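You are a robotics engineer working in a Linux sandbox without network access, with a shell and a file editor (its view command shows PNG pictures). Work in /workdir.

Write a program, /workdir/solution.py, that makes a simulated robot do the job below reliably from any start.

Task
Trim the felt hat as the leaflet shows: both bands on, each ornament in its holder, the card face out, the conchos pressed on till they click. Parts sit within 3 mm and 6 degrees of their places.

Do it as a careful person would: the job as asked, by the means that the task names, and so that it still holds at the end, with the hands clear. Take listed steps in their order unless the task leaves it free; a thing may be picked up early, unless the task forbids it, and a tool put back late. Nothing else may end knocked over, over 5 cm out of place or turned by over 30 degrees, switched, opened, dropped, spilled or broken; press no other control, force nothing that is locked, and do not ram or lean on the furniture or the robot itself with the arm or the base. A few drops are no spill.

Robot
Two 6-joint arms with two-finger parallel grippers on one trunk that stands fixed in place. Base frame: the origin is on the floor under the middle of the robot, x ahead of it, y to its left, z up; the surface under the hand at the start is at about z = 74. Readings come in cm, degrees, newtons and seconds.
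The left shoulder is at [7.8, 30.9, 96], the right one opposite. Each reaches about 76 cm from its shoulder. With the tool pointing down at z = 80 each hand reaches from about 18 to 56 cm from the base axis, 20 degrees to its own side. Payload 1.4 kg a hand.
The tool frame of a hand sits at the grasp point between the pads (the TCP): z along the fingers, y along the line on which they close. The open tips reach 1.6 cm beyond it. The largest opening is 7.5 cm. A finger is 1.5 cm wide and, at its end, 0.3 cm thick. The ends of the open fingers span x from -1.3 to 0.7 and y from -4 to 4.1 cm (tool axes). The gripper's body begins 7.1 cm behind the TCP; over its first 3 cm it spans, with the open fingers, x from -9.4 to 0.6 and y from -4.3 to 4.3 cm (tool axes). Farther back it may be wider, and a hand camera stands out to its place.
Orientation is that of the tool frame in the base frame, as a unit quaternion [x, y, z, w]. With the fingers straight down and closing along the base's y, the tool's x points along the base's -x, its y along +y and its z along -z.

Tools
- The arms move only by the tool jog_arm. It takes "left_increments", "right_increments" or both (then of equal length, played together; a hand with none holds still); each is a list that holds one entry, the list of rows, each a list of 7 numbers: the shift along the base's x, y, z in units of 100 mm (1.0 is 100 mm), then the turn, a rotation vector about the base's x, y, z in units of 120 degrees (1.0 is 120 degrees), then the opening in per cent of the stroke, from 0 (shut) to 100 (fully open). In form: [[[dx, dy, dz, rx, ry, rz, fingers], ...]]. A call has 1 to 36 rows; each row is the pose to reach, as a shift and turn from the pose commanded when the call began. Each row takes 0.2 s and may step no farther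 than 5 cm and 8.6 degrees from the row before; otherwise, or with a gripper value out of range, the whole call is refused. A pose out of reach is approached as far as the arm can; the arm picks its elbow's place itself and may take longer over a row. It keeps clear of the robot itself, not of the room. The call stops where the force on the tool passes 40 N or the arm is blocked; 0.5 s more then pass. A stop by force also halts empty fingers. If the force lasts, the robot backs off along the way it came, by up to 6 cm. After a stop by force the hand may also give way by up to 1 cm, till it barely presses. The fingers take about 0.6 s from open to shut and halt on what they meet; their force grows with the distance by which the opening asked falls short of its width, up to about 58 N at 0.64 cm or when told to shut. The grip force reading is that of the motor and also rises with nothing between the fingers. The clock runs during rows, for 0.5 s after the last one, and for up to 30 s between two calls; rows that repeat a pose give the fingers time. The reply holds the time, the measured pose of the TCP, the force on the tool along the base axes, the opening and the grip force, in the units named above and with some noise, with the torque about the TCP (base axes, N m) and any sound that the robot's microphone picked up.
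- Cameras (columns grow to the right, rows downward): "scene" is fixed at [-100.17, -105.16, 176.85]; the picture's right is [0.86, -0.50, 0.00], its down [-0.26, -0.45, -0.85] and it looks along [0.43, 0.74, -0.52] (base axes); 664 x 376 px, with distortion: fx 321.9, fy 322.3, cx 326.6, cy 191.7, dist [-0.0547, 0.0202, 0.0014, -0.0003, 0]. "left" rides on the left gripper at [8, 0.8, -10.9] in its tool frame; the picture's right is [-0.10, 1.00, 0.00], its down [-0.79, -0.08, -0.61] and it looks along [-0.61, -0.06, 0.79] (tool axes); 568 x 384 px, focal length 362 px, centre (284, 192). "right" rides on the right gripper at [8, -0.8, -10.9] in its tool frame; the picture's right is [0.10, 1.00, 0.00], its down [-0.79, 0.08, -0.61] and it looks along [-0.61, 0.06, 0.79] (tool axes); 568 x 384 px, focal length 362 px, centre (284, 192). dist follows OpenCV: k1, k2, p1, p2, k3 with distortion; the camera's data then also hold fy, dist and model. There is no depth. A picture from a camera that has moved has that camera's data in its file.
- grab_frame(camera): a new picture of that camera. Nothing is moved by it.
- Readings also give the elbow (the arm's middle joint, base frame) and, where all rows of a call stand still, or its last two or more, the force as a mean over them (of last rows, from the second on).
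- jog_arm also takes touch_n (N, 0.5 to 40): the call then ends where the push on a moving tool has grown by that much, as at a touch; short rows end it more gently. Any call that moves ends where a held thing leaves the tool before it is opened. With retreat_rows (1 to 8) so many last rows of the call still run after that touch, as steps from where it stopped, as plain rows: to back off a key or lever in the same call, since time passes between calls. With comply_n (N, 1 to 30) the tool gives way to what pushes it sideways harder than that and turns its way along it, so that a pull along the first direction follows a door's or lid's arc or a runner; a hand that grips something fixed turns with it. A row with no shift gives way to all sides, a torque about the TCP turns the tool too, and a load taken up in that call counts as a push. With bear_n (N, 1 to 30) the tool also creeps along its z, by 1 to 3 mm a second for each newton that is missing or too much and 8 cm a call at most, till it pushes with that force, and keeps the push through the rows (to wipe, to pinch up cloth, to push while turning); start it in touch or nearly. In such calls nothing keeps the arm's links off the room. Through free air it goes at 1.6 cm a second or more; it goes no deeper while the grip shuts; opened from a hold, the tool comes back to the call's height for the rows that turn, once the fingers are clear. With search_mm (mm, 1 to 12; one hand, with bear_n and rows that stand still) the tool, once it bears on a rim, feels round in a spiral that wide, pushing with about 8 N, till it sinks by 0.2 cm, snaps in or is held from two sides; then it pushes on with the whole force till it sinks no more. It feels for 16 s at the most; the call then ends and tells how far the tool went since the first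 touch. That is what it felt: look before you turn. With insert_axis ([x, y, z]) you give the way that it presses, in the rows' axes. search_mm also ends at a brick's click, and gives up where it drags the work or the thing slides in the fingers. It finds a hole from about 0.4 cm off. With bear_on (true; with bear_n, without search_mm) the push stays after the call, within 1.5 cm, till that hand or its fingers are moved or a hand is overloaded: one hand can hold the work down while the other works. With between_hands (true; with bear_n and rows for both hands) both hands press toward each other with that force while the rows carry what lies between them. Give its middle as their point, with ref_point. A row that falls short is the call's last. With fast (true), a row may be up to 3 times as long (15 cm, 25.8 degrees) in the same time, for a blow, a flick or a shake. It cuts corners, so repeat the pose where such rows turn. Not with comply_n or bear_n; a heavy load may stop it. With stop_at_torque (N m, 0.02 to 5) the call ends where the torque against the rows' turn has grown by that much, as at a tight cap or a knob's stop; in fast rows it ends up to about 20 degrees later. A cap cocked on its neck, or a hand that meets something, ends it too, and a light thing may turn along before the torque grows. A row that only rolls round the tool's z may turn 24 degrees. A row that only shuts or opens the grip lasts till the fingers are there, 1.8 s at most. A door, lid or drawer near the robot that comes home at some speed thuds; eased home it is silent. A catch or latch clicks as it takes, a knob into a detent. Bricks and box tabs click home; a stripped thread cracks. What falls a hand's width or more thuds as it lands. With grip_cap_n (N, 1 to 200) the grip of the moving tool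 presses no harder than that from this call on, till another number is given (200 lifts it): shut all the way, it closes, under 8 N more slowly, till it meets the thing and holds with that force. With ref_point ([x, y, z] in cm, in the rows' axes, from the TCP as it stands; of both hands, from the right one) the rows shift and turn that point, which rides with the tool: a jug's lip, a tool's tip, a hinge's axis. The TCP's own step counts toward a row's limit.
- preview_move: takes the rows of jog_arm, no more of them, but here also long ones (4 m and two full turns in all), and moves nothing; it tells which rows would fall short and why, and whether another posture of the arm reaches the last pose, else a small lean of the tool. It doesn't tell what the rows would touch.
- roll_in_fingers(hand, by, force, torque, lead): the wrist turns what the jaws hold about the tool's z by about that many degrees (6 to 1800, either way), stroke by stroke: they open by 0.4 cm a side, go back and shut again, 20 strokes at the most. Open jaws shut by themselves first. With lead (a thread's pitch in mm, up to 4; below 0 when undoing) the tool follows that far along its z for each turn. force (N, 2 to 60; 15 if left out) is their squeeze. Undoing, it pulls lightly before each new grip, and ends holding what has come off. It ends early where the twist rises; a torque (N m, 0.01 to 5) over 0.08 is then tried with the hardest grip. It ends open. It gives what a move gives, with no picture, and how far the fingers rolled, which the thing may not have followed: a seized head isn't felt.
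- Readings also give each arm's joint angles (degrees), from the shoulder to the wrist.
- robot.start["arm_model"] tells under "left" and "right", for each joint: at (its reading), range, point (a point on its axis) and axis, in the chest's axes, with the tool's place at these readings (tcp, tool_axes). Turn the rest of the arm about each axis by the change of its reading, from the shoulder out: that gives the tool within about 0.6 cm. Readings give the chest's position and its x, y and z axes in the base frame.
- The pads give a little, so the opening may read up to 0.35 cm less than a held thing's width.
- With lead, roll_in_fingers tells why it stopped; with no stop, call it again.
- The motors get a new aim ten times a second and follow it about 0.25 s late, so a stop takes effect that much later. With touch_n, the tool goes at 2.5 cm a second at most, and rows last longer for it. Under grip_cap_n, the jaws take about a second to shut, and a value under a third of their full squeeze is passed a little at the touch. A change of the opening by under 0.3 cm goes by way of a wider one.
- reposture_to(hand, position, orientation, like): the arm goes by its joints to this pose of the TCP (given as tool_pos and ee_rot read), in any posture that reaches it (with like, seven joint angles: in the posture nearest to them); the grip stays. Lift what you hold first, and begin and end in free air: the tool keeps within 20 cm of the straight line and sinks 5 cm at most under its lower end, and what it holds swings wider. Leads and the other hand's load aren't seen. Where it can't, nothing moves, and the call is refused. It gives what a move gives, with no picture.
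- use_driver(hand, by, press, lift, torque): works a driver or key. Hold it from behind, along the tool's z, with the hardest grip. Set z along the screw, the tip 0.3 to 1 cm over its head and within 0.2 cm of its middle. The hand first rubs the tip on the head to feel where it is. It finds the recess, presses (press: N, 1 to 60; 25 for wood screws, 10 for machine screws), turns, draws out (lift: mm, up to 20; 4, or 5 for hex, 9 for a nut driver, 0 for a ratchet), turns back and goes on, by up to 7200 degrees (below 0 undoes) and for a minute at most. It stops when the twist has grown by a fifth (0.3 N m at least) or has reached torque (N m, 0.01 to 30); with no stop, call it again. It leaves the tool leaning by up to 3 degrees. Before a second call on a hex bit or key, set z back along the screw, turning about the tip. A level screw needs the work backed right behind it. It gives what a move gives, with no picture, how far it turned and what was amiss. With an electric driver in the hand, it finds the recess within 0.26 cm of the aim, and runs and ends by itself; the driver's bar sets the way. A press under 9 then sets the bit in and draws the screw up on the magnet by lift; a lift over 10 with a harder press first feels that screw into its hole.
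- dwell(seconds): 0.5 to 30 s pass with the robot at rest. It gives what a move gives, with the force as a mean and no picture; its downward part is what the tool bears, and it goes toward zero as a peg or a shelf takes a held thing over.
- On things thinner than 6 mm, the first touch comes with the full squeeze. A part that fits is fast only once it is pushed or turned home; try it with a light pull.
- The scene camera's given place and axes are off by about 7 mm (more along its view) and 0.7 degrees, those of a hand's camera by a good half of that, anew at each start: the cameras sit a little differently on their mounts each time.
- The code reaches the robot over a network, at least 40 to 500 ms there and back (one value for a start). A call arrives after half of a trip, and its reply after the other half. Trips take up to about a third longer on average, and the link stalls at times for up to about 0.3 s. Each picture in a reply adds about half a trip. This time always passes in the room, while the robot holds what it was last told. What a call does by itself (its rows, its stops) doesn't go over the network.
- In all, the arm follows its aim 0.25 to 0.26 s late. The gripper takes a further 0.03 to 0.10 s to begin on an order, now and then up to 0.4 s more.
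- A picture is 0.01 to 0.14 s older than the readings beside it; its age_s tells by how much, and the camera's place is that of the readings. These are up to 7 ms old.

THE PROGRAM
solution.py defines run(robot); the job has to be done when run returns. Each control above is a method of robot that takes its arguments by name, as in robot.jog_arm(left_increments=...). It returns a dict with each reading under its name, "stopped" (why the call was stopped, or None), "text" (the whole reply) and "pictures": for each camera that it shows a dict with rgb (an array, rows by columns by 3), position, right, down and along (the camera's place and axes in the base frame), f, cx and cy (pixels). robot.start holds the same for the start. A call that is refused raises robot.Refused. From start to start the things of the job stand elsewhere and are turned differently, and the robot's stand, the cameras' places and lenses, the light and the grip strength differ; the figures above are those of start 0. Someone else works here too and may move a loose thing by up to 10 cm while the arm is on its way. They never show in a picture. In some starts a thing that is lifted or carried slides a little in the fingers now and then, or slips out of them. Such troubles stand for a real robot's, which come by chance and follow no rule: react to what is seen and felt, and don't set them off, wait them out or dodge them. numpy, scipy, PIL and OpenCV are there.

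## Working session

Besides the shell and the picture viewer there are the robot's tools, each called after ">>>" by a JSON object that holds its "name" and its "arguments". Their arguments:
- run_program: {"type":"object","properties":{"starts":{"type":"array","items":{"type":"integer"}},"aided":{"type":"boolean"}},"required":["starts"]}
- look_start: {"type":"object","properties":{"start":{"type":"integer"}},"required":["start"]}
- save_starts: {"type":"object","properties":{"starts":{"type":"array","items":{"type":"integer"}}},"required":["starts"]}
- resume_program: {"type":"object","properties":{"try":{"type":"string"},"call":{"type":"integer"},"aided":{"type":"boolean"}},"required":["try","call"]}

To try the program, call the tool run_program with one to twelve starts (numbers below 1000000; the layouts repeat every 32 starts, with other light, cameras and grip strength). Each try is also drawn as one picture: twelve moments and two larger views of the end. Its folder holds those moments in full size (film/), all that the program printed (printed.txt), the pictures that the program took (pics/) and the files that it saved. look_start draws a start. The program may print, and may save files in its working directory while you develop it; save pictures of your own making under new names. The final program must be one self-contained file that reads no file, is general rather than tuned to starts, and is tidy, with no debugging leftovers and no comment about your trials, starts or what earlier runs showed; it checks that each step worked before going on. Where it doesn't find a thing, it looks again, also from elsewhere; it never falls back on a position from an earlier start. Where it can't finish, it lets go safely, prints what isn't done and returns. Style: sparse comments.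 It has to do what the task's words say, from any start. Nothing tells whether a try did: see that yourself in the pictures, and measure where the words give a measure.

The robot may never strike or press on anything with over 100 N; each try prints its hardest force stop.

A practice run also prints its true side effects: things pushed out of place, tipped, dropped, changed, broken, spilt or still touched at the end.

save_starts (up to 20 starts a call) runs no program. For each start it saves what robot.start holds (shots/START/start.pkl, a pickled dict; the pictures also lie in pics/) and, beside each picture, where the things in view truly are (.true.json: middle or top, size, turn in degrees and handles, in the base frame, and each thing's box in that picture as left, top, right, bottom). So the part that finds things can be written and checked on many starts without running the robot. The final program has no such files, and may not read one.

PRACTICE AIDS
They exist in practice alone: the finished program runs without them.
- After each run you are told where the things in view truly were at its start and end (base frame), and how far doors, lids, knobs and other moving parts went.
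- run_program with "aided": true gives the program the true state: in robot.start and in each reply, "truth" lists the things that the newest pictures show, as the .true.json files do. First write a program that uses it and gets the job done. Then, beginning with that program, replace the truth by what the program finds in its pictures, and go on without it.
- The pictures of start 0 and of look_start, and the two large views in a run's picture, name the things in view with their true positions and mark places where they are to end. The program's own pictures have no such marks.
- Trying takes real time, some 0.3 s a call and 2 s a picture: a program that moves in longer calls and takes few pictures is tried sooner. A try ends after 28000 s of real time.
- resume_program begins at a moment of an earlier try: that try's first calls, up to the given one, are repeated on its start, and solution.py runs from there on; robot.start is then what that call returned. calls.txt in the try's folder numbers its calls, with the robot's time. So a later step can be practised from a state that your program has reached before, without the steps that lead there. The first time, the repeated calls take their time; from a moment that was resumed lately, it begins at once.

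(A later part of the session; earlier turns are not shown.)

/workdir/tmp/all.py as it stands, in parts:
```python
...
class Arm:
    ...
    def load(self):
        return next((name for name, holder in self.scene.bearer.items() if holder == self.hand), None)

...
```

```bash
cd /workdir && cat dev/src/20_models.py dev/src/25_shapes.py
```

```text
# ---------------------------------------------------------------- edge models

COLOUR = dict(table=(150, 108, 75), felt=(105, 95, 100), wood=(220, 180, 120), shade=(120, 85, 35),
              hat=(205, 180, 130), binding=(180, 138, 95), stud=(130, 90, 15), rim=(150, 95, 70),
              leather=(50, 24, 15), bore=(50, 28, 5), brass=(200, 160, 60), tube=(150, 90, 20),
              bead=(50, 180, 170), silver=(130, 115, 105), finger=(30, 30, 30), paper=(235, 230, 222),
              quill=(215, 205, 185), red=(165, 30, 30), teal=(25, 105, 100), pheasant=(120, 65, 25),
              stalk=(65, 65, 20), flower=(215, 180, 30), star=(160, 105, 20), heart=(195, 80, 120),
              daisy=(60, 110, 175), ground=(np.nan,) * 3)
UP = np.array([0.0, 0, 1])
TUBES = {'pheasant': (-10.49, -2.84, -17.7), 'teal': (-8.86, -5.66, -12.6), 'red': (-6.41, -7.77, -8.3),
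         'flower': (-3.52, -9.06, -4), 'star': (6.18, -7.92, 7.4), 'heart': (9.02, -5.47, 12.7),
         'daisy': (10.66, -2.29, 18.4)}
STUDS = np.array([(12.92, -4.44), (13.83, 0), (12.92, 4.44)])


def edge(P, T, left, right, facing=(0, 0, 0), also=(0, 0, 0), radius=0, weight=1):
    """Rows of point, tangent, left and right colour, two normals that must face the camera, a rod's radius, weight."""
    parts = np.broadcast_arrays(*map(np.atleast_2d, (P, unit(np.array(T, float)), COLOUR[left], COLOUR[right], facing, also)))
    return np.c_[np.hstack(parts), np.tile((radius, weight), (len(parts[0]), 1))]


def oval(a, b, z, n, x=0, y=0):
    t = (np.arange(n) + 0.5) * 2 * np.pi / n
    return np.c_[x + a * np.cos(t), y + b * np.sin(t), z + 0 * t], unit(np.c_[-a * np.sin(t), b * np.cos(t), 0 * t])


def line(points, n):
    points = np.array(points, float)
    steps = np.diff(points, axis=0)
    along = ((np.arange(n) + 0.5) / n)[:, None, None]
    return (points[:-1] + along * steps).reshape(-1, 3), unit(np.tile(steps, (n, 1)))


def sided(P, T, left, right, side):
    """A level edge that shows only from its right (1) or its left (-1)."""
    return edge(P, T, left, right, side * np.cross(T, UP))


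def rod(P, T, radius, colour, ground='ground'):
    return np.vstack([edge(P, sign * np.array(T), colour, ground, radius=radius) for sign in (1, -1)])


def ball(centre, radius, colour, n, lower_half=False):
    T = oval(1, 1, 0, n)[1]
    if lower_half:
        return edge(centre, T, colour, 'ground', 0.25 * np.cross(T, UP), radius=radius)
    return rod(centre, unit(T + np.outer(np.arange(n) % 2, UP)), radius, colour)


def crease(P, a, b, colour):
    """Where two faces with the normals a and b meet; it is an outline if just one of them shows."""
    return np.vstack([edge(P, np.cross(m, n), colour, 'ground', 30 * np.array(m), -30 * np.array(n)) for m, n in ((a, b), (b, a))])


def upright(outline):
    return [(x, 0, z) for x, z in outline]


def plate(outline, half, colour, n):
    P, T = line(upright(outline), n)
    return np.vstack([crease(P + (0, side * half, 0), (0, side, 0), np.cross(T, (0, -1, 0)), colour) for side in (1, -1)])


def stem(top):
    """Stems mirror their ground or lie in shade, so their edges may have any contrast."""
    return np.r_[rod(*line([(0, 0, 0.5), (0, 0, top)], 10), 0.19, 'ground'), rod((0, 0, 0.25), UP, 0.15, 'ground'),
                 ball((0, 0, 0.1), 0.1, 'ground', 16, True)]


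def board_edges(top):
    return np.r_[
        edge(*line([(-11.72, 9, 0.86), (-11.72, -14.25, 0.86), (11.72, -14.25, 0.86), (11.72, 9, 0.86)], 20), 'felt', 'wood'),
        sided(*line([(-12.5, 9, 0.8), (-12.5, -15, 0.8), (12.5, -15, 0.8), (12.5, 9, 0.8)], 20), 'wood', 'table', -1),
        sided(*line([(10.7, 10.56, 0.86), (-10.7, 10.56, 0.86)], 20), 'felt', 'shade', -1),
        sided(*line([(10.7, 10.56, top), (-10.7, 10.56, top)], 10), 'shade', 'wood', -1),
        edge(*line([(10.7, 13.01, top), (-10.7, 13.01, top)], 20), 'wood', 'table', (0, -1, -0.5))]


def curl(y):
    y = np.minimum(np.abs(y) / 14.41, 1)
    return 0.46 + 0.12 * y ** 2 + 1.15 * y ** 4 + 0.11 * y ** 8


def hat_edges(a=15.97, b=14.41, c=0.07, d=0.26, z=-0.25):
    P = oval(a, b, 0, 100)[0]
    P[:, 2] = curl(P[:, 1])
    T = np.roll(P, -1, 0) - np.roll(P, 1, 0)
    studs = [edge(*oval(0.56, 0.56, 0.56, 10, x, y), 'stud', 'hat') for x, y in STUDS]
    return np.vstack([edge(P, T, 'hat', 'binding', weight=0.2), *studs,
                      edge(P[::2] * (1 + c / a, 1 + d / b, 1) + (0, 0, z), T[::2], 'binding', 'table', radius=0.1, weight=0.2)])


def placed(edges, T):
    edges = edges.copy()
    edges[:, :3] = carry(T, edges[:, :3])
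    for k in (3, 12, 15):
        edges[:, k:k + 3] = edges[:, k:k + 3] @ T[:3, :3].T
    return edges


def pocket_edges(w=2.29, i=1.99, s=0.145, f=0.38, lz=0.19, fz=1.79, bz=2.44):
    rows = [sided(*line([(-2.1, s, bz), (2.1, s, bz)], 6), 'rim', 'leather', 1),
            sided(*line([(-2.1, -f, fz), (2.1, -f, fz)], 6), 'rim', 'leather', 1),
            sided(*line([(-1.9, -s, fz), (1.9, -s, fz)], 6), 'leather', 'rim', 1),
            sided(*line([(-2.1, -f, lz), (2.1, -f, lz)], 6), 'leather', 'ground', 1)]
    for side in (1, -1):
        for x, z, span, colours in ((w, bz, (0.25, 0.75), ('rim', 'leather')), (w, fz, (-0.3, 0.1), ('rim', 'leather')),
                                    (i, fz, (-0.08, 0.08), ('leather', 'rim'))):
            rows.append(sided(*line([(x * side, y, z) for y in span[::side]], 3), *colours, 1))
        rows += [crease(line([(w * side, -f, 0.3), (w * side, -f, 1.5)], 4)[0], (0, -1, 0), (side, 0, 0), 'leather'),
                 crease(line([(w * side, -f, lz), (w * side, 0.4, lz)], 3)[0], (0, 0, -1), (side, 0, 0), 'leather'),
                 edge(*line([(1.9 * side, -s, fz), (-1.9 * side, -s, fz)][::-side], 4), 'leather', 'rim', (0.17 * side, 0, 0))]
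    return np.vstack(rows)


def leather_edges(px=0.645, py=-9.44, pa=1, tr=0.5, tb=0.18, br=0.34, tz=2.8, **pocket):
    rows = [sided(*oval(9.52, 8.16, 2.87, 70), 'leather', 'rim', -1),
            sided(*oval(9.52, 8.16, 2.87, 50), 'ground', 'rim', 1),
            sided(*oval(9.9, 8.54, 2.87, 50), 'rim', 'ground', -1),
            sided(*oval(9.82, 8.46, 0, 40), 'ground', 'leather', -1),
            placed(pocket_edges(**pocket), flat(px, py, 0, pa))]
    for x, y, _ in TUBES.values():
        P, T = oval(tr, tr, tb, 8, x, y)
        rows += [edge(*oval(br, br, tz, 10, x, y), 'bore', 'brass'), edge(P, T, 'tube', 'ground', 0.3 * np.cross(T, UP)),
                 rod(*line([(x, y, 0.3), (x, y, 2.5)], 4), tr, 'tube')]
    return np.vstack(rows)


def bead_edges(r=0.34, a=9.97, b=8.59, e=0.035):
    t = np.radians(np.arange(0, 360, 5))
    t += e * np.sin(2 * t)
    P, T = np.c_[a * np.cos(t), b * np.sin(t), 0 * t], unit(np.c_[-a * np.sin(t), b * np.cos(t), 0 * t])
    silver = np.arange(72) % 6 == 0
    joints = [edge(P[silver] + 0.42 * side * T[silver] + 0.1 * across * np.cross(T[silver], UP), side * np.cross(T[silver], UP), 'bead', 'silver')
              for side in (1, -1) for across in (1, -1)]
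    return np.vstack([rod(P[~silver], T[~silver], r, 'bead'), *joints])


def feather_edges(colour, length):
    t, width = (0.04, 0.1, 0.2, 0.35, 0.5, 0.65, 0.8, 0.92, 1), (0.55, 0.8, 1.05, 1.22, 1.24, 1.12, 0.85, 0.5, 0.1)
    half = np.c_[width, 3.7 + (length - 3.7) * np.array(t)]
    vane = plate(np.r_[half, half[::-1] * (-1, 1)], 0.06, colour, 2)
    shaft = rod(*line([(0, 0, 4.2), (0, 0, length)], 14), 0.09, 'quill', colour)
    shafts = [np.c_[shaft[:, :12], np.tile((0, 0.6 * side, 0), (len(shaft), 1)), shaft[:, 15:]] for side in (1, -1)]
    return np.r_[vane, *shafts, stem(3.7)]


def rosette(points, outer, inner):
    k = np.arange(2 * points + 1)
    r, t = np.where(k % 2, inner, outer), k * np.pi / points
    return np.c_[-r * np.sin(t), 6.65 + r * np.cos(t)]


def heart():
    half = np.array([(0, 5.6), (0.45, 6.05), (0.9, 6.55), (1.03, 7), (0.85, 7.35), (0.5, 7.42), (0.15, 7.2)])
    return np.r_[half, half[::-1] * (-1, 1)]


def card_edges():
    rows = [plate([(-1.9, 0), (1.9, 0), (1.9, 6), (-1.9, 6), (-1.9, 0)], 0.05, 'ground', 8)]
    rows += [crease([(1.9 * side, 0, 0)] * 3, (0, 0, -1), (side, 0, 0), 'paper') for side in (1, -1)]
    for x, z, w, h, n in ((0, 3, 1.03, 1.4, 5), (-1.35, 5.42, 0.2, 0.28, 1)):
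        P, T = line(upright([(x, z - h), (x + w, z), (x, z + h), (x - w, z), (x, z - h)]), n)
        rows.append(edge(P - (0, 0.05, 0), T, 'red', 'paper', (0, -0.6, 0)))
    return np.vstack(rows)


def concho_edges(r=1.2, h=0.6, s=0.55, z=0.85):
    return np.r_[edge(*oval(s, s, z, 20), 'bead', 'silver', UP), sided(*oval(r, r, h, 24), 'ground', 'ground', -1),
                 sided(*oval(r, r, 0, 24), 'ground', 'ground', 1)]


def leaflet_edges():
    return edge(*line([(-21, -2, 21), (-21, -9.6, 0.1), (21, -9.6, 0.1), (21, -2, 21)], 30), 'paper', 'ground', (0, -1, 0.3))


def finger_edges(opening):
    outline = [(0.79, 0.16, 1.16), (0.81, 0.62, -1.5), (0.84, 2.06, -5)]
    back = [(-3.48, 0, -2.5), (-0.39, -0.15, 0.96), (0.79, -0.11, 1.16)]
    rows = []
    for side in (1, -1):
        for points, n in ((outline, 10), ([back[2], outline[0]], 3), (back, 6))[:3 if opening > 5 else 2]:
            points = (np.array(points) + (0, opening / 2, 0)) * (1, side, 1)
            rows.append(edge(*line(points[::-side], n), 'finger', 'felt'))
    return np.vstack(rows)


# ---------------------------------------------------------------- solids, as signed distances

def box(P, low, high):
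    d = np.maximum(np.subtract(low, P), P - high)
    return np.linalg.norm(np.maximum(d, 0), axis=-1) + np.minimum(d.max(-1), 0)


def off_oval(P, a, b):
    x, y = P[..., 0] + 1e-6, P[..., 1]
    r = np.hypot(x / a, y / b)
    return (r - 1) * r / np.hypot(x / a ** 2, y / b ** 2)


def slab(side, P, low, high):
    up = np.maximum(low - P[..., 2], P[..., 2] - high)
    return np.hypot(np.maximum(side, 0), np.maximum(up, 0)) + np.minimum(np.maximum(side, up), 0)


def hat_solid(P):
    taper = np.interp(P[..., 2], (0.5, 9, 10, 10.7, 11.2), (0, 0.9, 1.05, 1.4, 2))
    return np.minimum(slab(off_oval(P, 16.1, 14.7), P, 0, curl(P[..., 1])), slab(off_oval(P, 9.7, 8.35) + taper, P, 0, 11.2))


def board_solid(top):
    return lambda P: np.minimum(box(P, (-12.5, -15, 0), (12.5, 15, 0.85)), box(P, (-11.7, 10.55, 0), (11.7, 13, top)))


def pick_board_solid(P):
    Q = np.abs(P - (0, -4.5, 0))
    blocks = np.minimum(box(Q, (7.6, -1, 0), (11.7, 0.55, 1.7)), box(Q, (-1, 6.2, 0), (0.55, 10.3, 1.7)))
    return np.minimum(board_solid(3.0)(P), blocks)


def leather_solid(P):
    tubes = np.min([np.hypot(P[..., 0] - x, P[..., 1] - y) for x, y, _ in TUBES.values()], 0) - 0.55
    wall = np.abs(off_oval(P, 10.01, 8.65) + 0.105 * np.clip(P[..., 2], 0, 3)) - 0.19
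    return np.minimum(slab(np.minimum(wall, tubes), P, 0, 2.8), box(P, (-1.67, -9.78, 0.2), (2.87, -8.6, 2.3)))


def bead_solid(P):
    return np.hypot(off_oval(P, 9.97, 8.61), P[..., 2]) - 0.4


def ornament_solid(neck, width, depth, length):
    return lambda P: np.minimum(box(P, (-width, -depth, neck), (width, depth, length)),
                                slab(np.hypot(P[..., 0], P[..., 1]) - 0.08, P, 0, neck))


def concho_solid(P):
    return slab(np.hypot(P[..., 0], P[..., 1]) - 1.2, P, 0, 0.8)


def leaflet_solid(P):
    lean = (np.abs(P[..., 1]) - 9.7) * 0.94 + P[..., 2] * 0.34
    return np.maximum(np.maximum(lean, np.abs(P[..., 0]) - 21), P[..., 2] - 26.5)


def robot_solid(P):
    """The platform and the shoulders, with the margin that the robot keeps from them."""
    shoulders = slab(np.hypot(P[..., 0] - 6, np.abs(P[..., 1]) - 30) - 6, P, 0, 103)
    return np.minimum(box(P, (-30, -38, 0), (14, 38, 85)), shoulders) - 2.7


class Kind:
    """A thing's edges, its solid, balls that stand for it while it is carried, and the edge points that prove it."""

    def __init__(self, edges, solid, points=((0, 0, 0),), radius=0.2, enough=40):
        self.edges, self.solid, self.enough = edges, solid, enough
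        self.balls = np.c_[points, np.full(len(points), radius)]
        self.middle = (edges[:, :3].min(0) + edges[:, :3].max(0)) / 2
        self.extent = np.linalg.norm(edges[:, :3] - self.middle, axis=1).max() + 1.5


def ornament(edges, neck, width, depth, length):
    points = [(x, 0, z) for z in np.arange(0.2, length, 0.9) for x in ((0,) if z < neck else (0.2 - width, 0, width - 0.2))]
    kind = Kind(np.vstack(edges), ornament_solid(neck, width, depth, length), points, enough=14)
    kind.width, kind.depth, kind.length = width, depth, length
    return kind


FEATHERS = {'red': 13.2, 'teal': 14.3, 'pheasant': 15.6}
PICKS = {'star': rosette(5, 1.17, 0.62), 'heart': heart(), 'daisy': rosette(8, 1.08, 0.85)}
CONCHOS = ('concho 1', 'concho 2', 'concho 3')
KINDS = {
    'hat': Kind(hat_edges(), hat_solid),
    'leather band': Kind(leather_edges(), leather_solid,
                         np.r_[oval(10, 8.65, 0.2, 24)[0], [(1.03 * x, 1.03 * y, 0.4) for x, y, _ in TUBES.values()]]),
    'bead band': Kind(bead_edges(), bead_solid, oval(9.97, 8.61, 0, 24)[0], 0.4),
    'feather board': Kind(board_edges(3.82), board_solid(3.8)),
    'pick board': Kind(board_edges(3.02), pick_board_solid),
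    'leaflet': Kind(leaflet_edges(), leaflet_solid, enough=25),
    'card': ornament([card_edges()], 0, 1.9, 0.05, 6),
    'flower': ornament([ball((0, 0, 10), 1.08, 'flower', 10), stem(8.8)], 9, 1.05, 1.05, 11),
    **{name: ornament([feather_edges(name, length)], 4.2, 1.2, 0.1, length) for name, length in FEATHERS.items()},
    **{name: ornament([plate(outline, 0.28, name, 2), stem(5.5)], 5.7, 1.05, 0.3, outline[:, 1].max())
       for name, outline in PICKS.items()},
    **{name: Kind(concho_edges(), concho_solid, oval(0.8, 0.8, 0.4, 6)[0], 0.4, 10)
       for name in CONCHOS}}
RACKS = {'red': ('feather board', -8.7), 'pheasant': ('feather board', -2.9), 'flower': ('feather board', 2.9),
         'teal': ('feather board', 8.7), 'card': ('pick board', -8.7), 'heart': ('pick board', -2.9),
         'daisy': ('pick board', 2.9), 'star': ('pick board', 8.7)}
SEATS = {'leather band': ('hat', shift(z=0.47)), 'bead band': ('hat', shift(z=3.72)),
         'card': ('leather band', flat(0.645, -9.44, 0.25, 1)),
         **{name: ('leather band', flat(x, y, 0.25, yaw)) for name, (x, y, yaw) in TUBES.items()}}
```

```bash
cd /workdir && cat dev/load.py dev/ed.py dev/lag.py dev/tip.py dev/calls.py; python3 - <<'E'
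import pickle
for run in ('025_start3','025_start30','025_start7','025_start8'):
    L=pickle.load(open(f'runs/{run}/log.pkl','rb'))['log']
    for e in L:
        if e['name']=='jog_arm' and (e['r'].get('stopped') or 'short' in e['r']['text']):
            print(run,e['n'],e['r'].get('stopped'),[l[:400] for l in e['r']['text'].splitlines() if 'short' in l or 'stop' in l], [k for k in e['r'] if not k.startswith(('left_','right_'))])
E
```

```text
import sys,pickle,glob,time,os
_src=''.join(open(f).read() for f in sorted(glob.glob('/workdir/dev/src/[0-9]*.py'))); open('/workdir/tmp/all.py','w').write(_src); exec(compile(_src,'/workdir/tmp/all.py','exec'))
np.set_printoptions(precision=2,suppress=True,linewidth=200)
TRUE={'hat':'western felt hat','leather band':'leather hat band','bead band':'turquoise bead hat band','feather board':'feather board','pick board':'hat pick board','leaflet':'hat trimming leaflet',
 'pheasant':'barred pheasant feather','teal':'teal feather','red':'red feather','flower':'dried button flower','star':'star hat pick','heart':'heart hat pick','daisy':'daisy hat pick','card':'small playing card'}
def readq(r,h): return inverse(h,frame(Rotation.from_quat(r[h+'_ee_rot']).as_matrix(),r[h+'_tool_pos']))
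def oldlog(f,n=None):
    st,L=pickle.load(open(f,'rb')); S=[e for e in L if e['kind']=='shot'][:n]; tr={}
    for r in [st]+[e['g'] for e in S]:
        for t in r.get('truth',[]): tr[t['name'] if 'concho' not in t['name'] else ('concho',)+tuple(t['centre'])]=t
    return st,[Picture(e['h'],e['g']['pictures'][e['h']],readq(e['r'],e['h']),e['r'][e['h']+'_grip_width']) for e in S],tr
def truepose(n,tr):
    t=tr[TRUE[n]]; T=flat(*t['centre'][:2],{'leather band':74.8,'bead band':76}.get(n,74),t['yaw'])
    return T@shift(y=0.45) if n=='leather band' else T
def overlay(sc,p,k=2,names=None):
    I=cv2.resize(np.clip(p.rgb,0,255).astype(np.uint8),None,fx=k,fy=k,interpolation=cv2.INTER_CUBIC)
    for n in names or sc.bearer:
        eye=sc.eye(n,p.hand); E=sc.in_view(n,p,eye)
        if not len(E): continue
        u,nn,_=sight(E,eye,p); o,s=p.find_edges(E,u,nn,2,.65*(n=='hat'))
        for a,ok in zip(u,(s>.1)&(abs(o)<.9)): cv2.circle(I,tuple(np.rint((a+.5)*k-.5).astype(int)),1,(0,255,0) if ok else (255,0,255),-1)
    return I
def tile(ims,cols,out='/workdir/tmp/a.png'):
    ims=list(ims); ims+=[0*ims[0]]*(-len(ims)%cols); cv2.imwrite(out,np.vstack([np.hstack(ims[i:i+cols]) for i in range(0,len(ims),cols)])[...,::-1])
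import json
from PIL import Image
def shots(run):
    """the logged looks of a run: dicts with .pic (Picture), .sc (Scene without cov)"""
    L=pickle.load(open(f'/workdir/runs/{run}/log.pkl','rb'))
    grabs=[e['n'] for e in L['log'] if e['name']=='grab_frame']
    files=sorted(f for f in glob.glob(f'/workdir/runs/{run}/pics/*.png') if not os.path.basename(f).startswith('000_'))
    files.sort(key=lambda f:int(os.path.basename(f).split('_')[0])); files=dict(zip(grabs,files[-len(grabs):]))
    out=[]
    for s in L['shots']:
        f=files[s['n']]; j=json.load(open(f[:-4]+'.json')); rgb=np.array(Image.open(f).convert('RGB'))
        k=lambda *a: next(j[x] for x in a if x in j)
        s['data']=dict(rgb=rgb,f=k('f','fx'),cx=j['cx'],cy=j['cy']); s['file']=os.path.basename(f)[:-4]
        s['pic']=Picture(s['hand'],s['data'],s['q'],s['opening']); sc=Scene(); sc.__dict__.update(s['scene']); sc.bearer=s['scene'].get('bearer',s['scene'].get('holder'))
        if 'cov' not in s['scene']: sc.cov=np.zeros((6*len(sc.slot),)*2)
        s['sc']=sc; s['tr']={t['name']:t for t in s.get('truth') or []}; out.append(s)
    return out,L
def rectify(s,T,xr,zr,k=40,grid=True):
    """picture on the plane y=0 of frame T"""
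    x,z=np.meshgrid(np.arange(xr[0],xr[1],1/k),np.arange(zr[1],zr[0],-1/k))
    u=s['pic'].project(carry(inv(s['sc'].camera(s['hand']))@T,np.stack([x,0*x,z],-1))).astype(np.float32)
    I=cv2.remap(s['data']['rgb'],u[...,0],u[...,1],cv2.INTER_CUBIC)
    if grid:
        for a in range(int(np.ceil(xr[0])),int(np.ceil(xr[1]))):
            for b in range(int(np.ceil(zr[0])),int(np.ceil(zr[1]))):
                cv2.circle(I,(int(round((a-xr[0])*k)),int(round((zr[1]-b)*k))),1,(0,255,0),-1)
        for b in range(int(np.ceil(zr[0])),int(np.ceil(zr[1]))): cv2.putText(I,str(b),(0,int((zr[1]-b)*k)+4),0,.4,(255,255,255),1)
    return I
def edit(f,*pairs):
    f='/workdir/'+f; s=open(f).read()
    for a,b in pairs:
        assert a in s,a
        s=s.replace(a,b)
    open(f,'w').write(s)
def between(f,a,b,new):
    f='/workdir/'+f; s=open(f).read(); i=s.index(a); j=s.index(b,i) if b else len(s)
    open(f,'w').write(s[:i]+new+s[j:])
exec(open('/workdir/dev/load.py').read())
def pose(r,h): return frame(Rotation.from_quat(r[h+'_ee_rot']).as_matrix(),r[h+'_tool_pos'])
def moves(run):
    L=pickle.load(open(f'/workdir/runs/{run}/log.pkl','rb')); out=[]; sent={}; q={}
    st=L.get('start') or pickle.load(open(f'/workdir/shots/{int(run.split("start")[1])%32 or 0}/start.pkl','rb'))
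    for h in HANDS: sent[h]=pose(st,h); q[h]=readq(st,h)
    for e in L['log']:
        if e['name']!='jog_arm': continue
        h=[k for k in e['kw'] if 'incr' in k][0].split('_')[0]; rows=np.array(e['kw'][h+'_increments'][0]); r=e['r']
        c0=inverse(h,sent[h]); sent[h]=moved(sent[h],rows[-1,:6]*(10,10,10,120,120,120)); qn=readq(r,h); stop=r['stopped'] or 'short' in r['text']
        c=inverse(h,sent[h])
        if c is not None and c0 is not None: out.append(dict(n=e['n'],h=h,rows=len(rows),c0=c0,c=c,q0=q[h],q=qn,stop=stop,F=np.array(r[h+'_wrist_force']),w=r[h+'_grip_width'],still=not rows[:,:6].any()))
        q[h]=qn
        if stop: sent[h]=pose(r,h)
    return out
if __name__=='__main__':
  for run in sys.argv[1:]:
    M=moves(run)
    for h in HANDS:
        m=[x for x in M if x['h']==h and not x['stop'] and not x['still']]
        lag=np.array([x['c']-x['q'] for x in m]); d=np.array([x['q']-x['q0'] for x in m]); Q=np.array([x['q'] for x in m]); n=np.array([x['n'] for x in m]); one=np.array([x['rows']==1 for x in m])
        fr=np.array([friction(q) for q in Q])
        for name,sel in (('1st',n<np.median(n)),('2nd',n>=np.median(n))):
            up=[np.median((lag-fr)[sel&one&(d[:,j]>.25),j]) for j in range(6)]; dn=[np.median((lag+fr)[sel&one&(d[:,j]<-.25),j]) for j in range(6)]
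            print(run,h,name,'bias',(np.array(up)+dn)/2,'extra',(np.array(up)-dn)/2)
import sys; exec(open('/workdir/dev/load.py').read())
run,name,a,b=sys.argv[1],sys.argv[2],int(sys.argv[3]),int(sys.argv[4])
L=pickle.load(open(f'/workdir/runs/{run}/log.pkl','rb')); tr={}; S={s['n']:s for s in L['shots']}; sc=None
for e in L['log']:
    r=e['r']
    for t in r.get('truth',[]): tr[t['name']]=t
    if e['n'] in S: sc=Scene(); sc.__dict__.update(S[e['n']]['scene'])
    if a<=e['n']<=b and e['name']!='preview_move':
        h=sc.bearer[name]
        if h not in HANDS: continue
        if e['name']=='jog_arm': sc.joints[h]=readq(r,h)
        seat=sc['leather band']@SEATS[name][1]; m=gap(inv(seat)@sc[name],np.eye(4)); t=tr[TRUE[name]]; lb=tr[TRUE['leather band']]
        B=flat(*lb['centre'][:2],74.47,lb['yaw'])@shift(y=.45)@SEATS[name][1]
        mid=carry(inv(seat)@sc[name],(0,0,KINDS[name].length/2))
        print(e['n'],e['name'][:3],'tip',m[:3]-(0,0,2.55),'rot',m[3:].round(1),'mid est',mid,'true',carry(inv(B),t['centre']),t['tilt'],'foot %.2f'%(t['foot_top_z'][0]-77.27),r.get(h+'_wrist_force',''),'hat',tr[TRUE['hat']]['centre'][:2],lb['yaw'])
import sys; exec(open('/workdir/dev/load.py').read())
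L=pickle.load(open(f'/workdir/runs/{sys.argv[1]}/log.pkl','rb'))
for e in L['log']:
    if int(sys.argv[2])<=e['n']<=int(sys.argv[3]):
        r=e['r']
        if e['name']=='jog_arm':
            h=[k for k in e['kw'] if 'incr' in k][0].split('_')[0]; rows=e['kw'][h+'_increments'][0]
            ex=[l[:230] for l in r['text'].splitlines() if not l.startswith((h+'_','left_','right_','chest','time','truth')) and 'joints allow' not in l]
            print(e['n'],h[0],len(rows),np.array(rows[-1][:3])*10,'->',np.array(r[h+'_tool_pos']),'q',readq(r,h).round(1),'F',r[h+'_wrist_force'],r[h+'_grip_width'],*ex)
        elif e['name']=='grab_frame': print(e['n'],'pic')
025_start3 230 None ["right hand out of reach, approached as far as the arm can: row 30 (row 30: the arm would meet the robot's body; short by 0.4 cm and 1.0 degrees)"] ['stopped', 'text', 'time', 'right hand out of reach, approached as far as the arm can', "right joints allow a turn about the tool's z of", 'chest position', 'chest axes', 'truth']
025_start30 336 None ["left hand out of reach, approached as far as the arm can: row 6 (row 6: the arm would meet the robot's body; short by 0.6 cm and 0.0 degrees)"] ['stopped', 'text', 'time', 'left hand out of reach, approached as far as the arm can', "left joints allow a turn about the tool's z of", 'chest position', 'chest axes', 'truth']
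```

```bash
cd /workdir && python3 dev/calls.py 025_start3 224 240; python3 dev/calls.py 025_start30 330 345; python3 - <<'E'
import pickle
L=pickle.load(open(f'runs/025_start3/log.pkl','rb'))['log']
e=[e for e in L if e['n']==230][0]
print(e['r']['text'][:1800])
import numpy as np
np.set_printoptions(precision=3,suppress=True,linewidth=200)
print(np.array(e['kw']['right_increments'][0])[-12:])
for e in L:
    if e['name']=='preview_move': print(e['r']); break
E
```

```text
228 l 17 [-3.12 25.93 19.73] -> [ 23.65  43.92 101.07] q [ 32.9   0.9  97.2  85.1  -0.5 -30.7] F [0.7, -0.3, -2.8] 7.51
229 r 2 [0. 0. 0.] -> [ 26.95 -43.95 100.88] q [-28.1   0.8  96.9  78.9  -1.   28.9] F [-2.2, 1.7, -2.4] 4.21
230 r 34 [ -0.27  63.51 -20.88] -> [27.11 14.7  82.97] q [ 73.6  60.6  50.4  72.7 -11.6  94. ] F [-1.9, -9.2, 0.6] 4.21 right hand out of reach, approached as far as the arm can: row 30 (row 30: the arm would meet the robot's body; short by 0.4 cm and 1.0 degrees)
231 r 8 [-0.2   0.22  3.84] -> [27.08 15.59 87.15] q [ 73.6  61.   39.8  81.4 -10.4  93.9] F [-2.2, -11.8, -0.3] 4.21
232 r 30 [ -1.04 -58.61  14.27] -> [ 25.83 -43.09 100.45] q [-26.7  -2.6 101.4  77.4  -2.7  27.2] F [3.1, -0.7, 2.2] 4.21
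234 l 18 [  2.92 -26.86 -20.46] -> [26.69 17.06 81.77] q [-28.2  12.7 129.8  36.2   2.7  32.8] F [-0.1, 0.2, 1.4] 7.51
235 pic
237 l 14 [0.29 0.98 0.79] -> [26.75 18.5  81.92] q [-32.1  10.5 132.   35.4  -3.7 -32.2] F [4.6, -1.0, -0.8] 7.51
238 pic
333 l 36 [-18.09 -32.28  -0.81] -> [27.91  8.11 78.91] q [-39.3  26.1 118.6  38.1   4.4  81.3] F [4.7, -2.6, -1.9] 2.27
334 l 8 [-4.83 -6.   -0.93] -> [23.25  2.13 77.96] q [-52.   25.1 123.5  30.7   2.3 105.7] F [3.4, -2.8, -2.6] 2.27
335 pic
336 l 8 [-0.17  0.32 -3.71] -> [23.32  1.74 75.92] q [-51.8  29.  123.9  26.    1.3 105.5] F [-0.1, -0.4, 2.3] 2.27 left hand out of reach, approached as far as the arm can: row 6 (row 6: the arm would meet the robot's body; short by 0.6 cm and 0.0 degrees)
337 l 2 [0. 0. 0.] -> [23.36  1.69 75.89] q [-51.8  29.  124.1  25.7   1.3 105.7] F [-0.2, -1.3, 2.4] 3.37
338 l 7 [ 0.53 -0.67  5.  ] -> [23.16  2.07 79.34] q [-51.6  23.1 122.6  33.7   1.2 105.5] F [0.8, -0.7, -2.6] 3.37
339 pic
340 l 26 [ 1.47 43.22 21.43] -> [ 24.75  44.49 101.1 ] q [ 29.4  -1.8  99.5  80.4   3.1 -35. ] F [1.9, -0.6, -2.1] 3.37
343 r 28 [ -0.53  46.42 -22.99] -> [24.17  2.07 79.64] q [61.6 40.5 92.7 46.5 -1.6  3.6] F [-0.7, -0.2, 1.6] 3.37
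344 r 2 [0. 0. 0.] -> [24.26  1.97 79.62] q [61.4 40.5 92.7 46.6 -1.5  3.7] F [-2.3, -2.5, 1.4] 4.23
345 pic
time: 418.3
left_tool_pos: [23.67, 43.94, 101.12]
left_ee_rot: [-0.019, 0.999, -0.019, -0.021]
left_wrist_force: [1.8, -0.5, -2.4]
left_wrist_torque: [-0.01, -0.03, 0.08]
left_grip_width: 7.51
left_gripper_force: 0.0
left_joint angles: [-33.0, 0.9, 0.0, 97.1, 85.2, 89.4, -30.8]
left_elbow: [8.27, 31.35, 122.31]
right_tool_pos: [27.11, 14.7, 82.97]
right_ee_rot: [0.989, -0.104, 0.094, 0.05]
right_wrist_force: [-1.9, -9.2, 0.6]
right_wrist_torque: [-0.09, -0.02, 0.01]
right_grip_width: 4.21
right_gripper_force: 0.0
right_joint angles: [73.6, 60.7, 0.0, 50.2, 72.8, 101.6, -94.0]
right_elbow: [13.0, -5.99, 108.82]
right hand out of reach, approached as far as the arm can: row 30 (row 30: the arm would meet the robot's body; short by 0.4 cm and 1.0 degrees)
right joints allow a turn about the tool's z of: [0.0, -10.0]
chest position: [0.0, 0.01, 96.0]
chest axes: [[1.0, 0.0, 0.0], [0.0, 1.0, 0.0], [0.0, 0.0, 1.0]]
[[ 0.864  4.756 -1.253 -0.107  0.151  1.194 56.   ]
 [ 0.68   4.987 -1.339 -0.117  0.16   1.244 56.   ]
 [ 0.476  5.206 -1.428 -0.127  0.169  1.295 56.   ]
 [ 0.254  5.411 -1.519 -0.139  0.178  1.346 56.   ]
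 [ 0.014  5.601 -1.612 -0.151  0.188  1.396 56.   ]
 [ 0.03   5.607 -1.534 -0.147  0.169  1.389 56.   ]
 [-0.003  5.826 -1.757 -0.145  0.127  1.382 56.   ]
 [-0.007  6.004 -1.872 -0.149  0.086  1.375 56.   ]
 [-0.015  6.179 -1.982 -0.151  0.046  1.368 56.   ]
 [-0.027  6.351 -2.088 -0.152  0.005  1.36  56.   ]
 [-0.027  6.351 -2.088 -0.152  0.005  1.36  56.   ]
 [-0.027  6.351 -2.088 -0.152  0.005  1.36  56.   ]]
{'stopped': None, 'text': 'every row is in reach', 'every row is in reach': '', 'truth': [{'name': 'western felt hat', 'centre': [36.2, -14.2, 79.6], 'size': [32.2, 29.4, 11.2], 'yaw': -90.0, 'tilt': 0, 'foot_top_z': [74.0, 85.2]}, {'name': 'leather hat band', 'centre': [27.2, 17.4, 76.2], 'size': [22.1, 18.6, 2.8], 'yaw': -95.0, 'tilt': 0, 'foot_top_z': [74.8, 77.6]}, {'name': 'turquoise bead hat band', 'centre': [27.5, -47.3, 76.0], 'size': [20.6, 17.9, 0.8], 'yaw': -81.0, 'tilt': 0, 'foot_top_z': [75.6, 76.4]}, {'name': 'barred pheasant feather', 'centre': [42.8, 19.3, 82.6], 'size': [2.5, 0.4, 15.6], 'yaw': -95.0, 'tilt': 2, 'foot_top_z': [74.8, 90.4]}, {'name': 'teal feather', 'centre': [42.1, 7.7, 82.0], 'size': [2.5, 0.4, 14.3], 'yaw': -95.0, 'tilt': 1, 'foot_top_z': [74.8, 89.1]}, {'name': 'red feather', 'centre': [43.3, 25.1, 81.4], 'size': [2.5, 0.4, 13.2], 'yaw': -95.0, 'tilt': 2, 'foot_top_z': [74.8, 88.0]}, {'name': 'dried button flower', 'centre': [42.4, 13.5, 80.3], 'size': [2.1, 2.1, 11.0], 'yaw': -95.0, 'tilt': 1, 'foot_top_z': [74.8, 85.9]}, {'name': 'heart hat pick', 'centre': [43.3, -41.7, 78.5], 'size': [2.1, 0.6, 7.4], 'yaw': -81.0, 'tilt': 4, 'foot_top_z': [74.7, 82.2]}, {'name': 'small playing card', 'centre': [42.1, -36.2, 77.8], 'size': [3.8, 0.1, 6.0], 'yaw': -81.0, 'tilt': 2, 'foot_top_z': [74.8, 80.8]}, {'name': 'silver concho', 'centre':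 [53.3, 19.1, 74.5], 'size': [2.4, 2.4, 1.0], 'yaw': 161.0, 'tilt': 0, 'foot_top_z': [74.0, 75.0]}, {'name': 'silver concho', 'centre': [49.7, 8.8, 74.5], 'size': [2.4, 2.4, 1.0], 'yaw': 60.0, 'tilt': 0, 'foot_top_z': [74.0, 75.0]}, {'name': 'hat pick board', 'centre': [32.0, -46.6, 75.5], 'size': [25.0, 30.0, 3.0], 'yaw': -81.0, 'tilt': 0, 'foot_top_z': [74.0, 77.0]}, {'name': 'hat trimming leaflet', 'centre': [64.5, -13.6, 87.3], 'size': [42.0, 19.3, 26.5], 'yaw': -87.0, 'tilt': 0, 'foot_top_z': [74.0, 100.5]}, {'name': 'feather board', 'centre': [31.0, 17.5, 75.9], 'size': [25.0, 30.0, 3.8], 'yaw': -95.0, 'tilt': 0, 'foot_top_z': [74.0, 77.8]}]}
```

```bash
cd /workdir && grep -n -E "star|daisy" runs/025_start30/trace.txt | cut -c1-230 | head -70
```

```text
150:[417 710s] rack star pick bo 48/50 star 19/24 | [40.17 -0.95  4.2 ] -3.00 4 74.70
151:[417 710s] plan star 0.00 180.00 0.00 | [40.17 -0.95  4.2 ] -3.00 4 74.70
152:[420 717s] take star pick bo 20/24 star 0/28 | [40.17 -0.95  4.2 ] -3.00 4 74.70
153:[422 720s] take star pick bo 17/22 star 13/27 | [40.17 -0.95  4.2 ] -3.00 4 74.70
154:[425 723s] take star pick bo 20/20 star 17/28 | [40.17 -0.95  4.2 ] -3.00 4 74.70
155:[427 727s] grip star 0.55 [-0.05 -0.02  0.13 -0.31  0.13  0.23] | [40.17 -0.95  4.2 ] -1.00 4 74.70
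156:[431 737s] look star leather 18/27 pick bo 39/39 star 0/16 hat 23/29 | [ 5.72 -8.19  9.3 ] 6.00 1 79.90
157:[435 741s] look star leather 22/32 pick bo 35/35 star 0/17 hat 17/25 | [ 5.44 -7.96  8.1 ] 7.00 1 78.70
158:[439 744s] look star leather 23/32 pick bo 31/31 star 0/16 hat 16/24 | [ 5.65 -7.88  7.3 ] 7.00 1 77.90
159:[444 750s] peck star (0 0) [-0.14 -0.09  2.05 -1.67 -0.38  0.35] | [ 5.62 -8.18  6.3 ] 7.00 4 76.80
160:[447 753s] release star [-0.11  0.23  0.34 -0.79 -0.55  0.24] | [ 5.42 -7.97  4.6 ] 6.00 3 75.10
161:[453 762s] check star feather 13/14 leather 119/175 pick bo 24/25 star 11/22 hat 72/84 [ 0.01  0.    0.04 -1.26 -3.12 -0.49] | [ 5.35 -7.76  3.9 ] 6.00 5 74.40
162:[453 762s] DONE star | [ 5.35 -7.76  3.9 ] 6.00 5 74.40
176:[495 821s] rack daisy pick bo 53/54 daisy 32/38 hat 23/33 | [34.25 -1.33  4.1 ] -4.00 4 74.70
177:[495 821s] plan daisy 0.00 180.00 0.00 | [34.25 -1.33  4.1 ] -4.00 4 74.70
178:[498 827s] take daisy pick bo 24/25 daisy 35/42 | [34.25 -1.33  4.1 ] -4.00 4 74.70
179:[500 829s] take daisy pick bo 20/22 daisy 27/40 | [34.25 -1.33  4.1 ] -4.00 4 74.70
180:[503 833s] take daisy pick bo 19/19 daisy 32/39 | [34.25 -1.33  4.1 ] -4.00 4 74.70
181:[506 838s] grip daisy 0.51 [-0.08  0.01 -0.08 -0.64 -0.2  -0.14] | [34.25 -1.33  4.1 ] -4.00 5 74.70
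182:[510 846s] look daisy leather 19/26 pick bo 14/14 daisy 0/14 hat 37/45 | [10.19 -2.81  9.2 ] 17.00 1 79.80
183:[513 849s] look daisy leather 18/25 pick bo 13/13 daisy 10/14 hat 35/45 | [10.14 -2.4   8.1 ] 17.00 1 78.80
184:[517 853s] look daisy leather 18/25 pick bo 12/12 daisy 11/14 hat 29/42 | [10.22 -2.51  7.2 ] 18.00 2 77.90
185:[522 859s] peck daisy (0 0) [-0.01 -0.13  2.22 -0.43 -0.01  0.18] | [10.42 -2.54  6.5 ] 18.00 3 77.10
186:[526 861s] look daisy leather 14/23 pick bo 12/12 daisy 0/14 hat 29/45 | [10.11 -2.6   7.3 ] 18.00 3 77.80
187:[531 867s] peck daisy (0 0) [-0.08 -0.24  1.49 -0.06  0.1  -0.23] | [10.2  -2.71  5.9 ] 17.00 5 76.40
188:[533 869s] release daisy [-0.14 -0.36 -0.12 -1.03  0.53  0.1 ] | [10.19 -2.81  4.2 ] 18.00 6 74.80
189:[539 878s] check daisy leather 52/71 pick bo 21/21 daisy 0/39 hat 27/35 [ 0. -0.  0.  0.  0.  0.] | [12.27 -3.87  0.3 ] 103.00 90 74.50
190:[539 878s] FAILED daisy the daisy is not seated | [12.27 -3.87  0.3 ] 103.00 90 74.50
191:[543 884s] rack daisy leather 38/50 pick bo 20/20 daisy 0/33 hat 27/32 | [12.27 -3.87  0.3 ] 103.00 90 74.50
192:[543 884s] plan daisy 0.00 180.00 0.00 | [12.27 -3.87  0.3 ] 103.00 90 74.50
193:[546 892s] take daisy leather 16/24 pick bo 13/14 daisy 0/38 hat 30/48 | [12.27 -3.87  0.3 ] 103.00 90 74.50
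194:[548 895s] take daisy leather 16/25 pick bo 11/11 daisy 0/37 hat 26/33 | [12.27 -3.87  0.3 ] 103.00 90 74.50
195:[550 898s] take daisy leather 10/19 pick bo 9/9 daisy 0/39 hat 16/23 | [12.27 -3.87  0.3 ] 103.00 90 74.50
196:[552 902s] grip daisy 0.00 [ 0.02 -0.08  0.05  0.07  0.04 -0.07] | [12.27 -3.87  0.3 ] 103.00 90 74.50
197:[554 905s] FAILED daisy the fingers missed the daisy | [12.27 -3.87  0.3 ] 103.00 90 74.50
198:[559 912s] rack daisy leather 41/55 pick bo 20/20 daisy 0/33 hat 25/31 | [12.27 -3.87  0.3 ] 103.00 90 74.50
199:[559 912s] plan daisy 0.00 180.00 0.00 | [12.27 -3.87  0.3 ] 103.00 90 74.50
200:[562 920s] take daisy leather 16/24 pick bo 12/12 daisy 0/41 hat 33/48 | [12.27 -3.87  0.3 ] 103.00 90 74.50
201:[565 924s] take daisy leather 18/25 pick bo 10/10 daisy 0/38 hat 23/31 | [12.27 -3.87  0.3 ] 103.00 90 74.50
202:[569 928s] take daisy leather 11/22 pick bo 10/10 daisy 0/40 hat 17/24 | [12.27 -3.87  0.3 ] 103.00 90 74.50
203:[572 933s] grip daisy 0.00 [-0.01 -0.06  0.12  0.07 -0.23 -0.23] | [12.27 -3.87  0.3 ] 103.00 90 74.50
204:[574 936s] FAILED daisy the fingers missed the daisy | [12.27 -3.87  0.3 ] 103.00 90 74.50
205:[579 944s] rack daisy leather 42/54 pick bo 20/20 daisy 0/36 hat 24/31 | [12.27 -3.87  0.3 ] 103.00 90 74.50
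206:[579 944s] plan daisy 0.00 180.00 0.00 | [12.27 -3.87  0.3 ] 103.00 90 74.50
207:[582 951s] take daisy leather 15/24 pick bo 13/14 daisy 0/41 hat 35/48 | [12.27 -3.87  0.3 ] 103.00 90 74.50
208:[584 954s] take daisy leather 17/25 pick bo 11/11 daisy 0/37 hat 24/32 | [12.27 -3.87  0.3 ] 103.00 90 74.50
209:[587 958s] take daisy leather 10/19 pick bo 10/10 daisy 0/37 hat 19/25 | [12.27 -3.87  0.3 ] 103.00 90 74.50
210:[589 962s] grip daisy 0.00 [ 0.03 -0.04  0.12 -0.21  0.21 -0.13] | [12.27 -3.87  0.3 ] 103.00 90 74.50
211:[591 965s] FAILED daisy the fingers missed the daisy | [12.27 -3.87  0.3 ] 103.00 90 74.50
```

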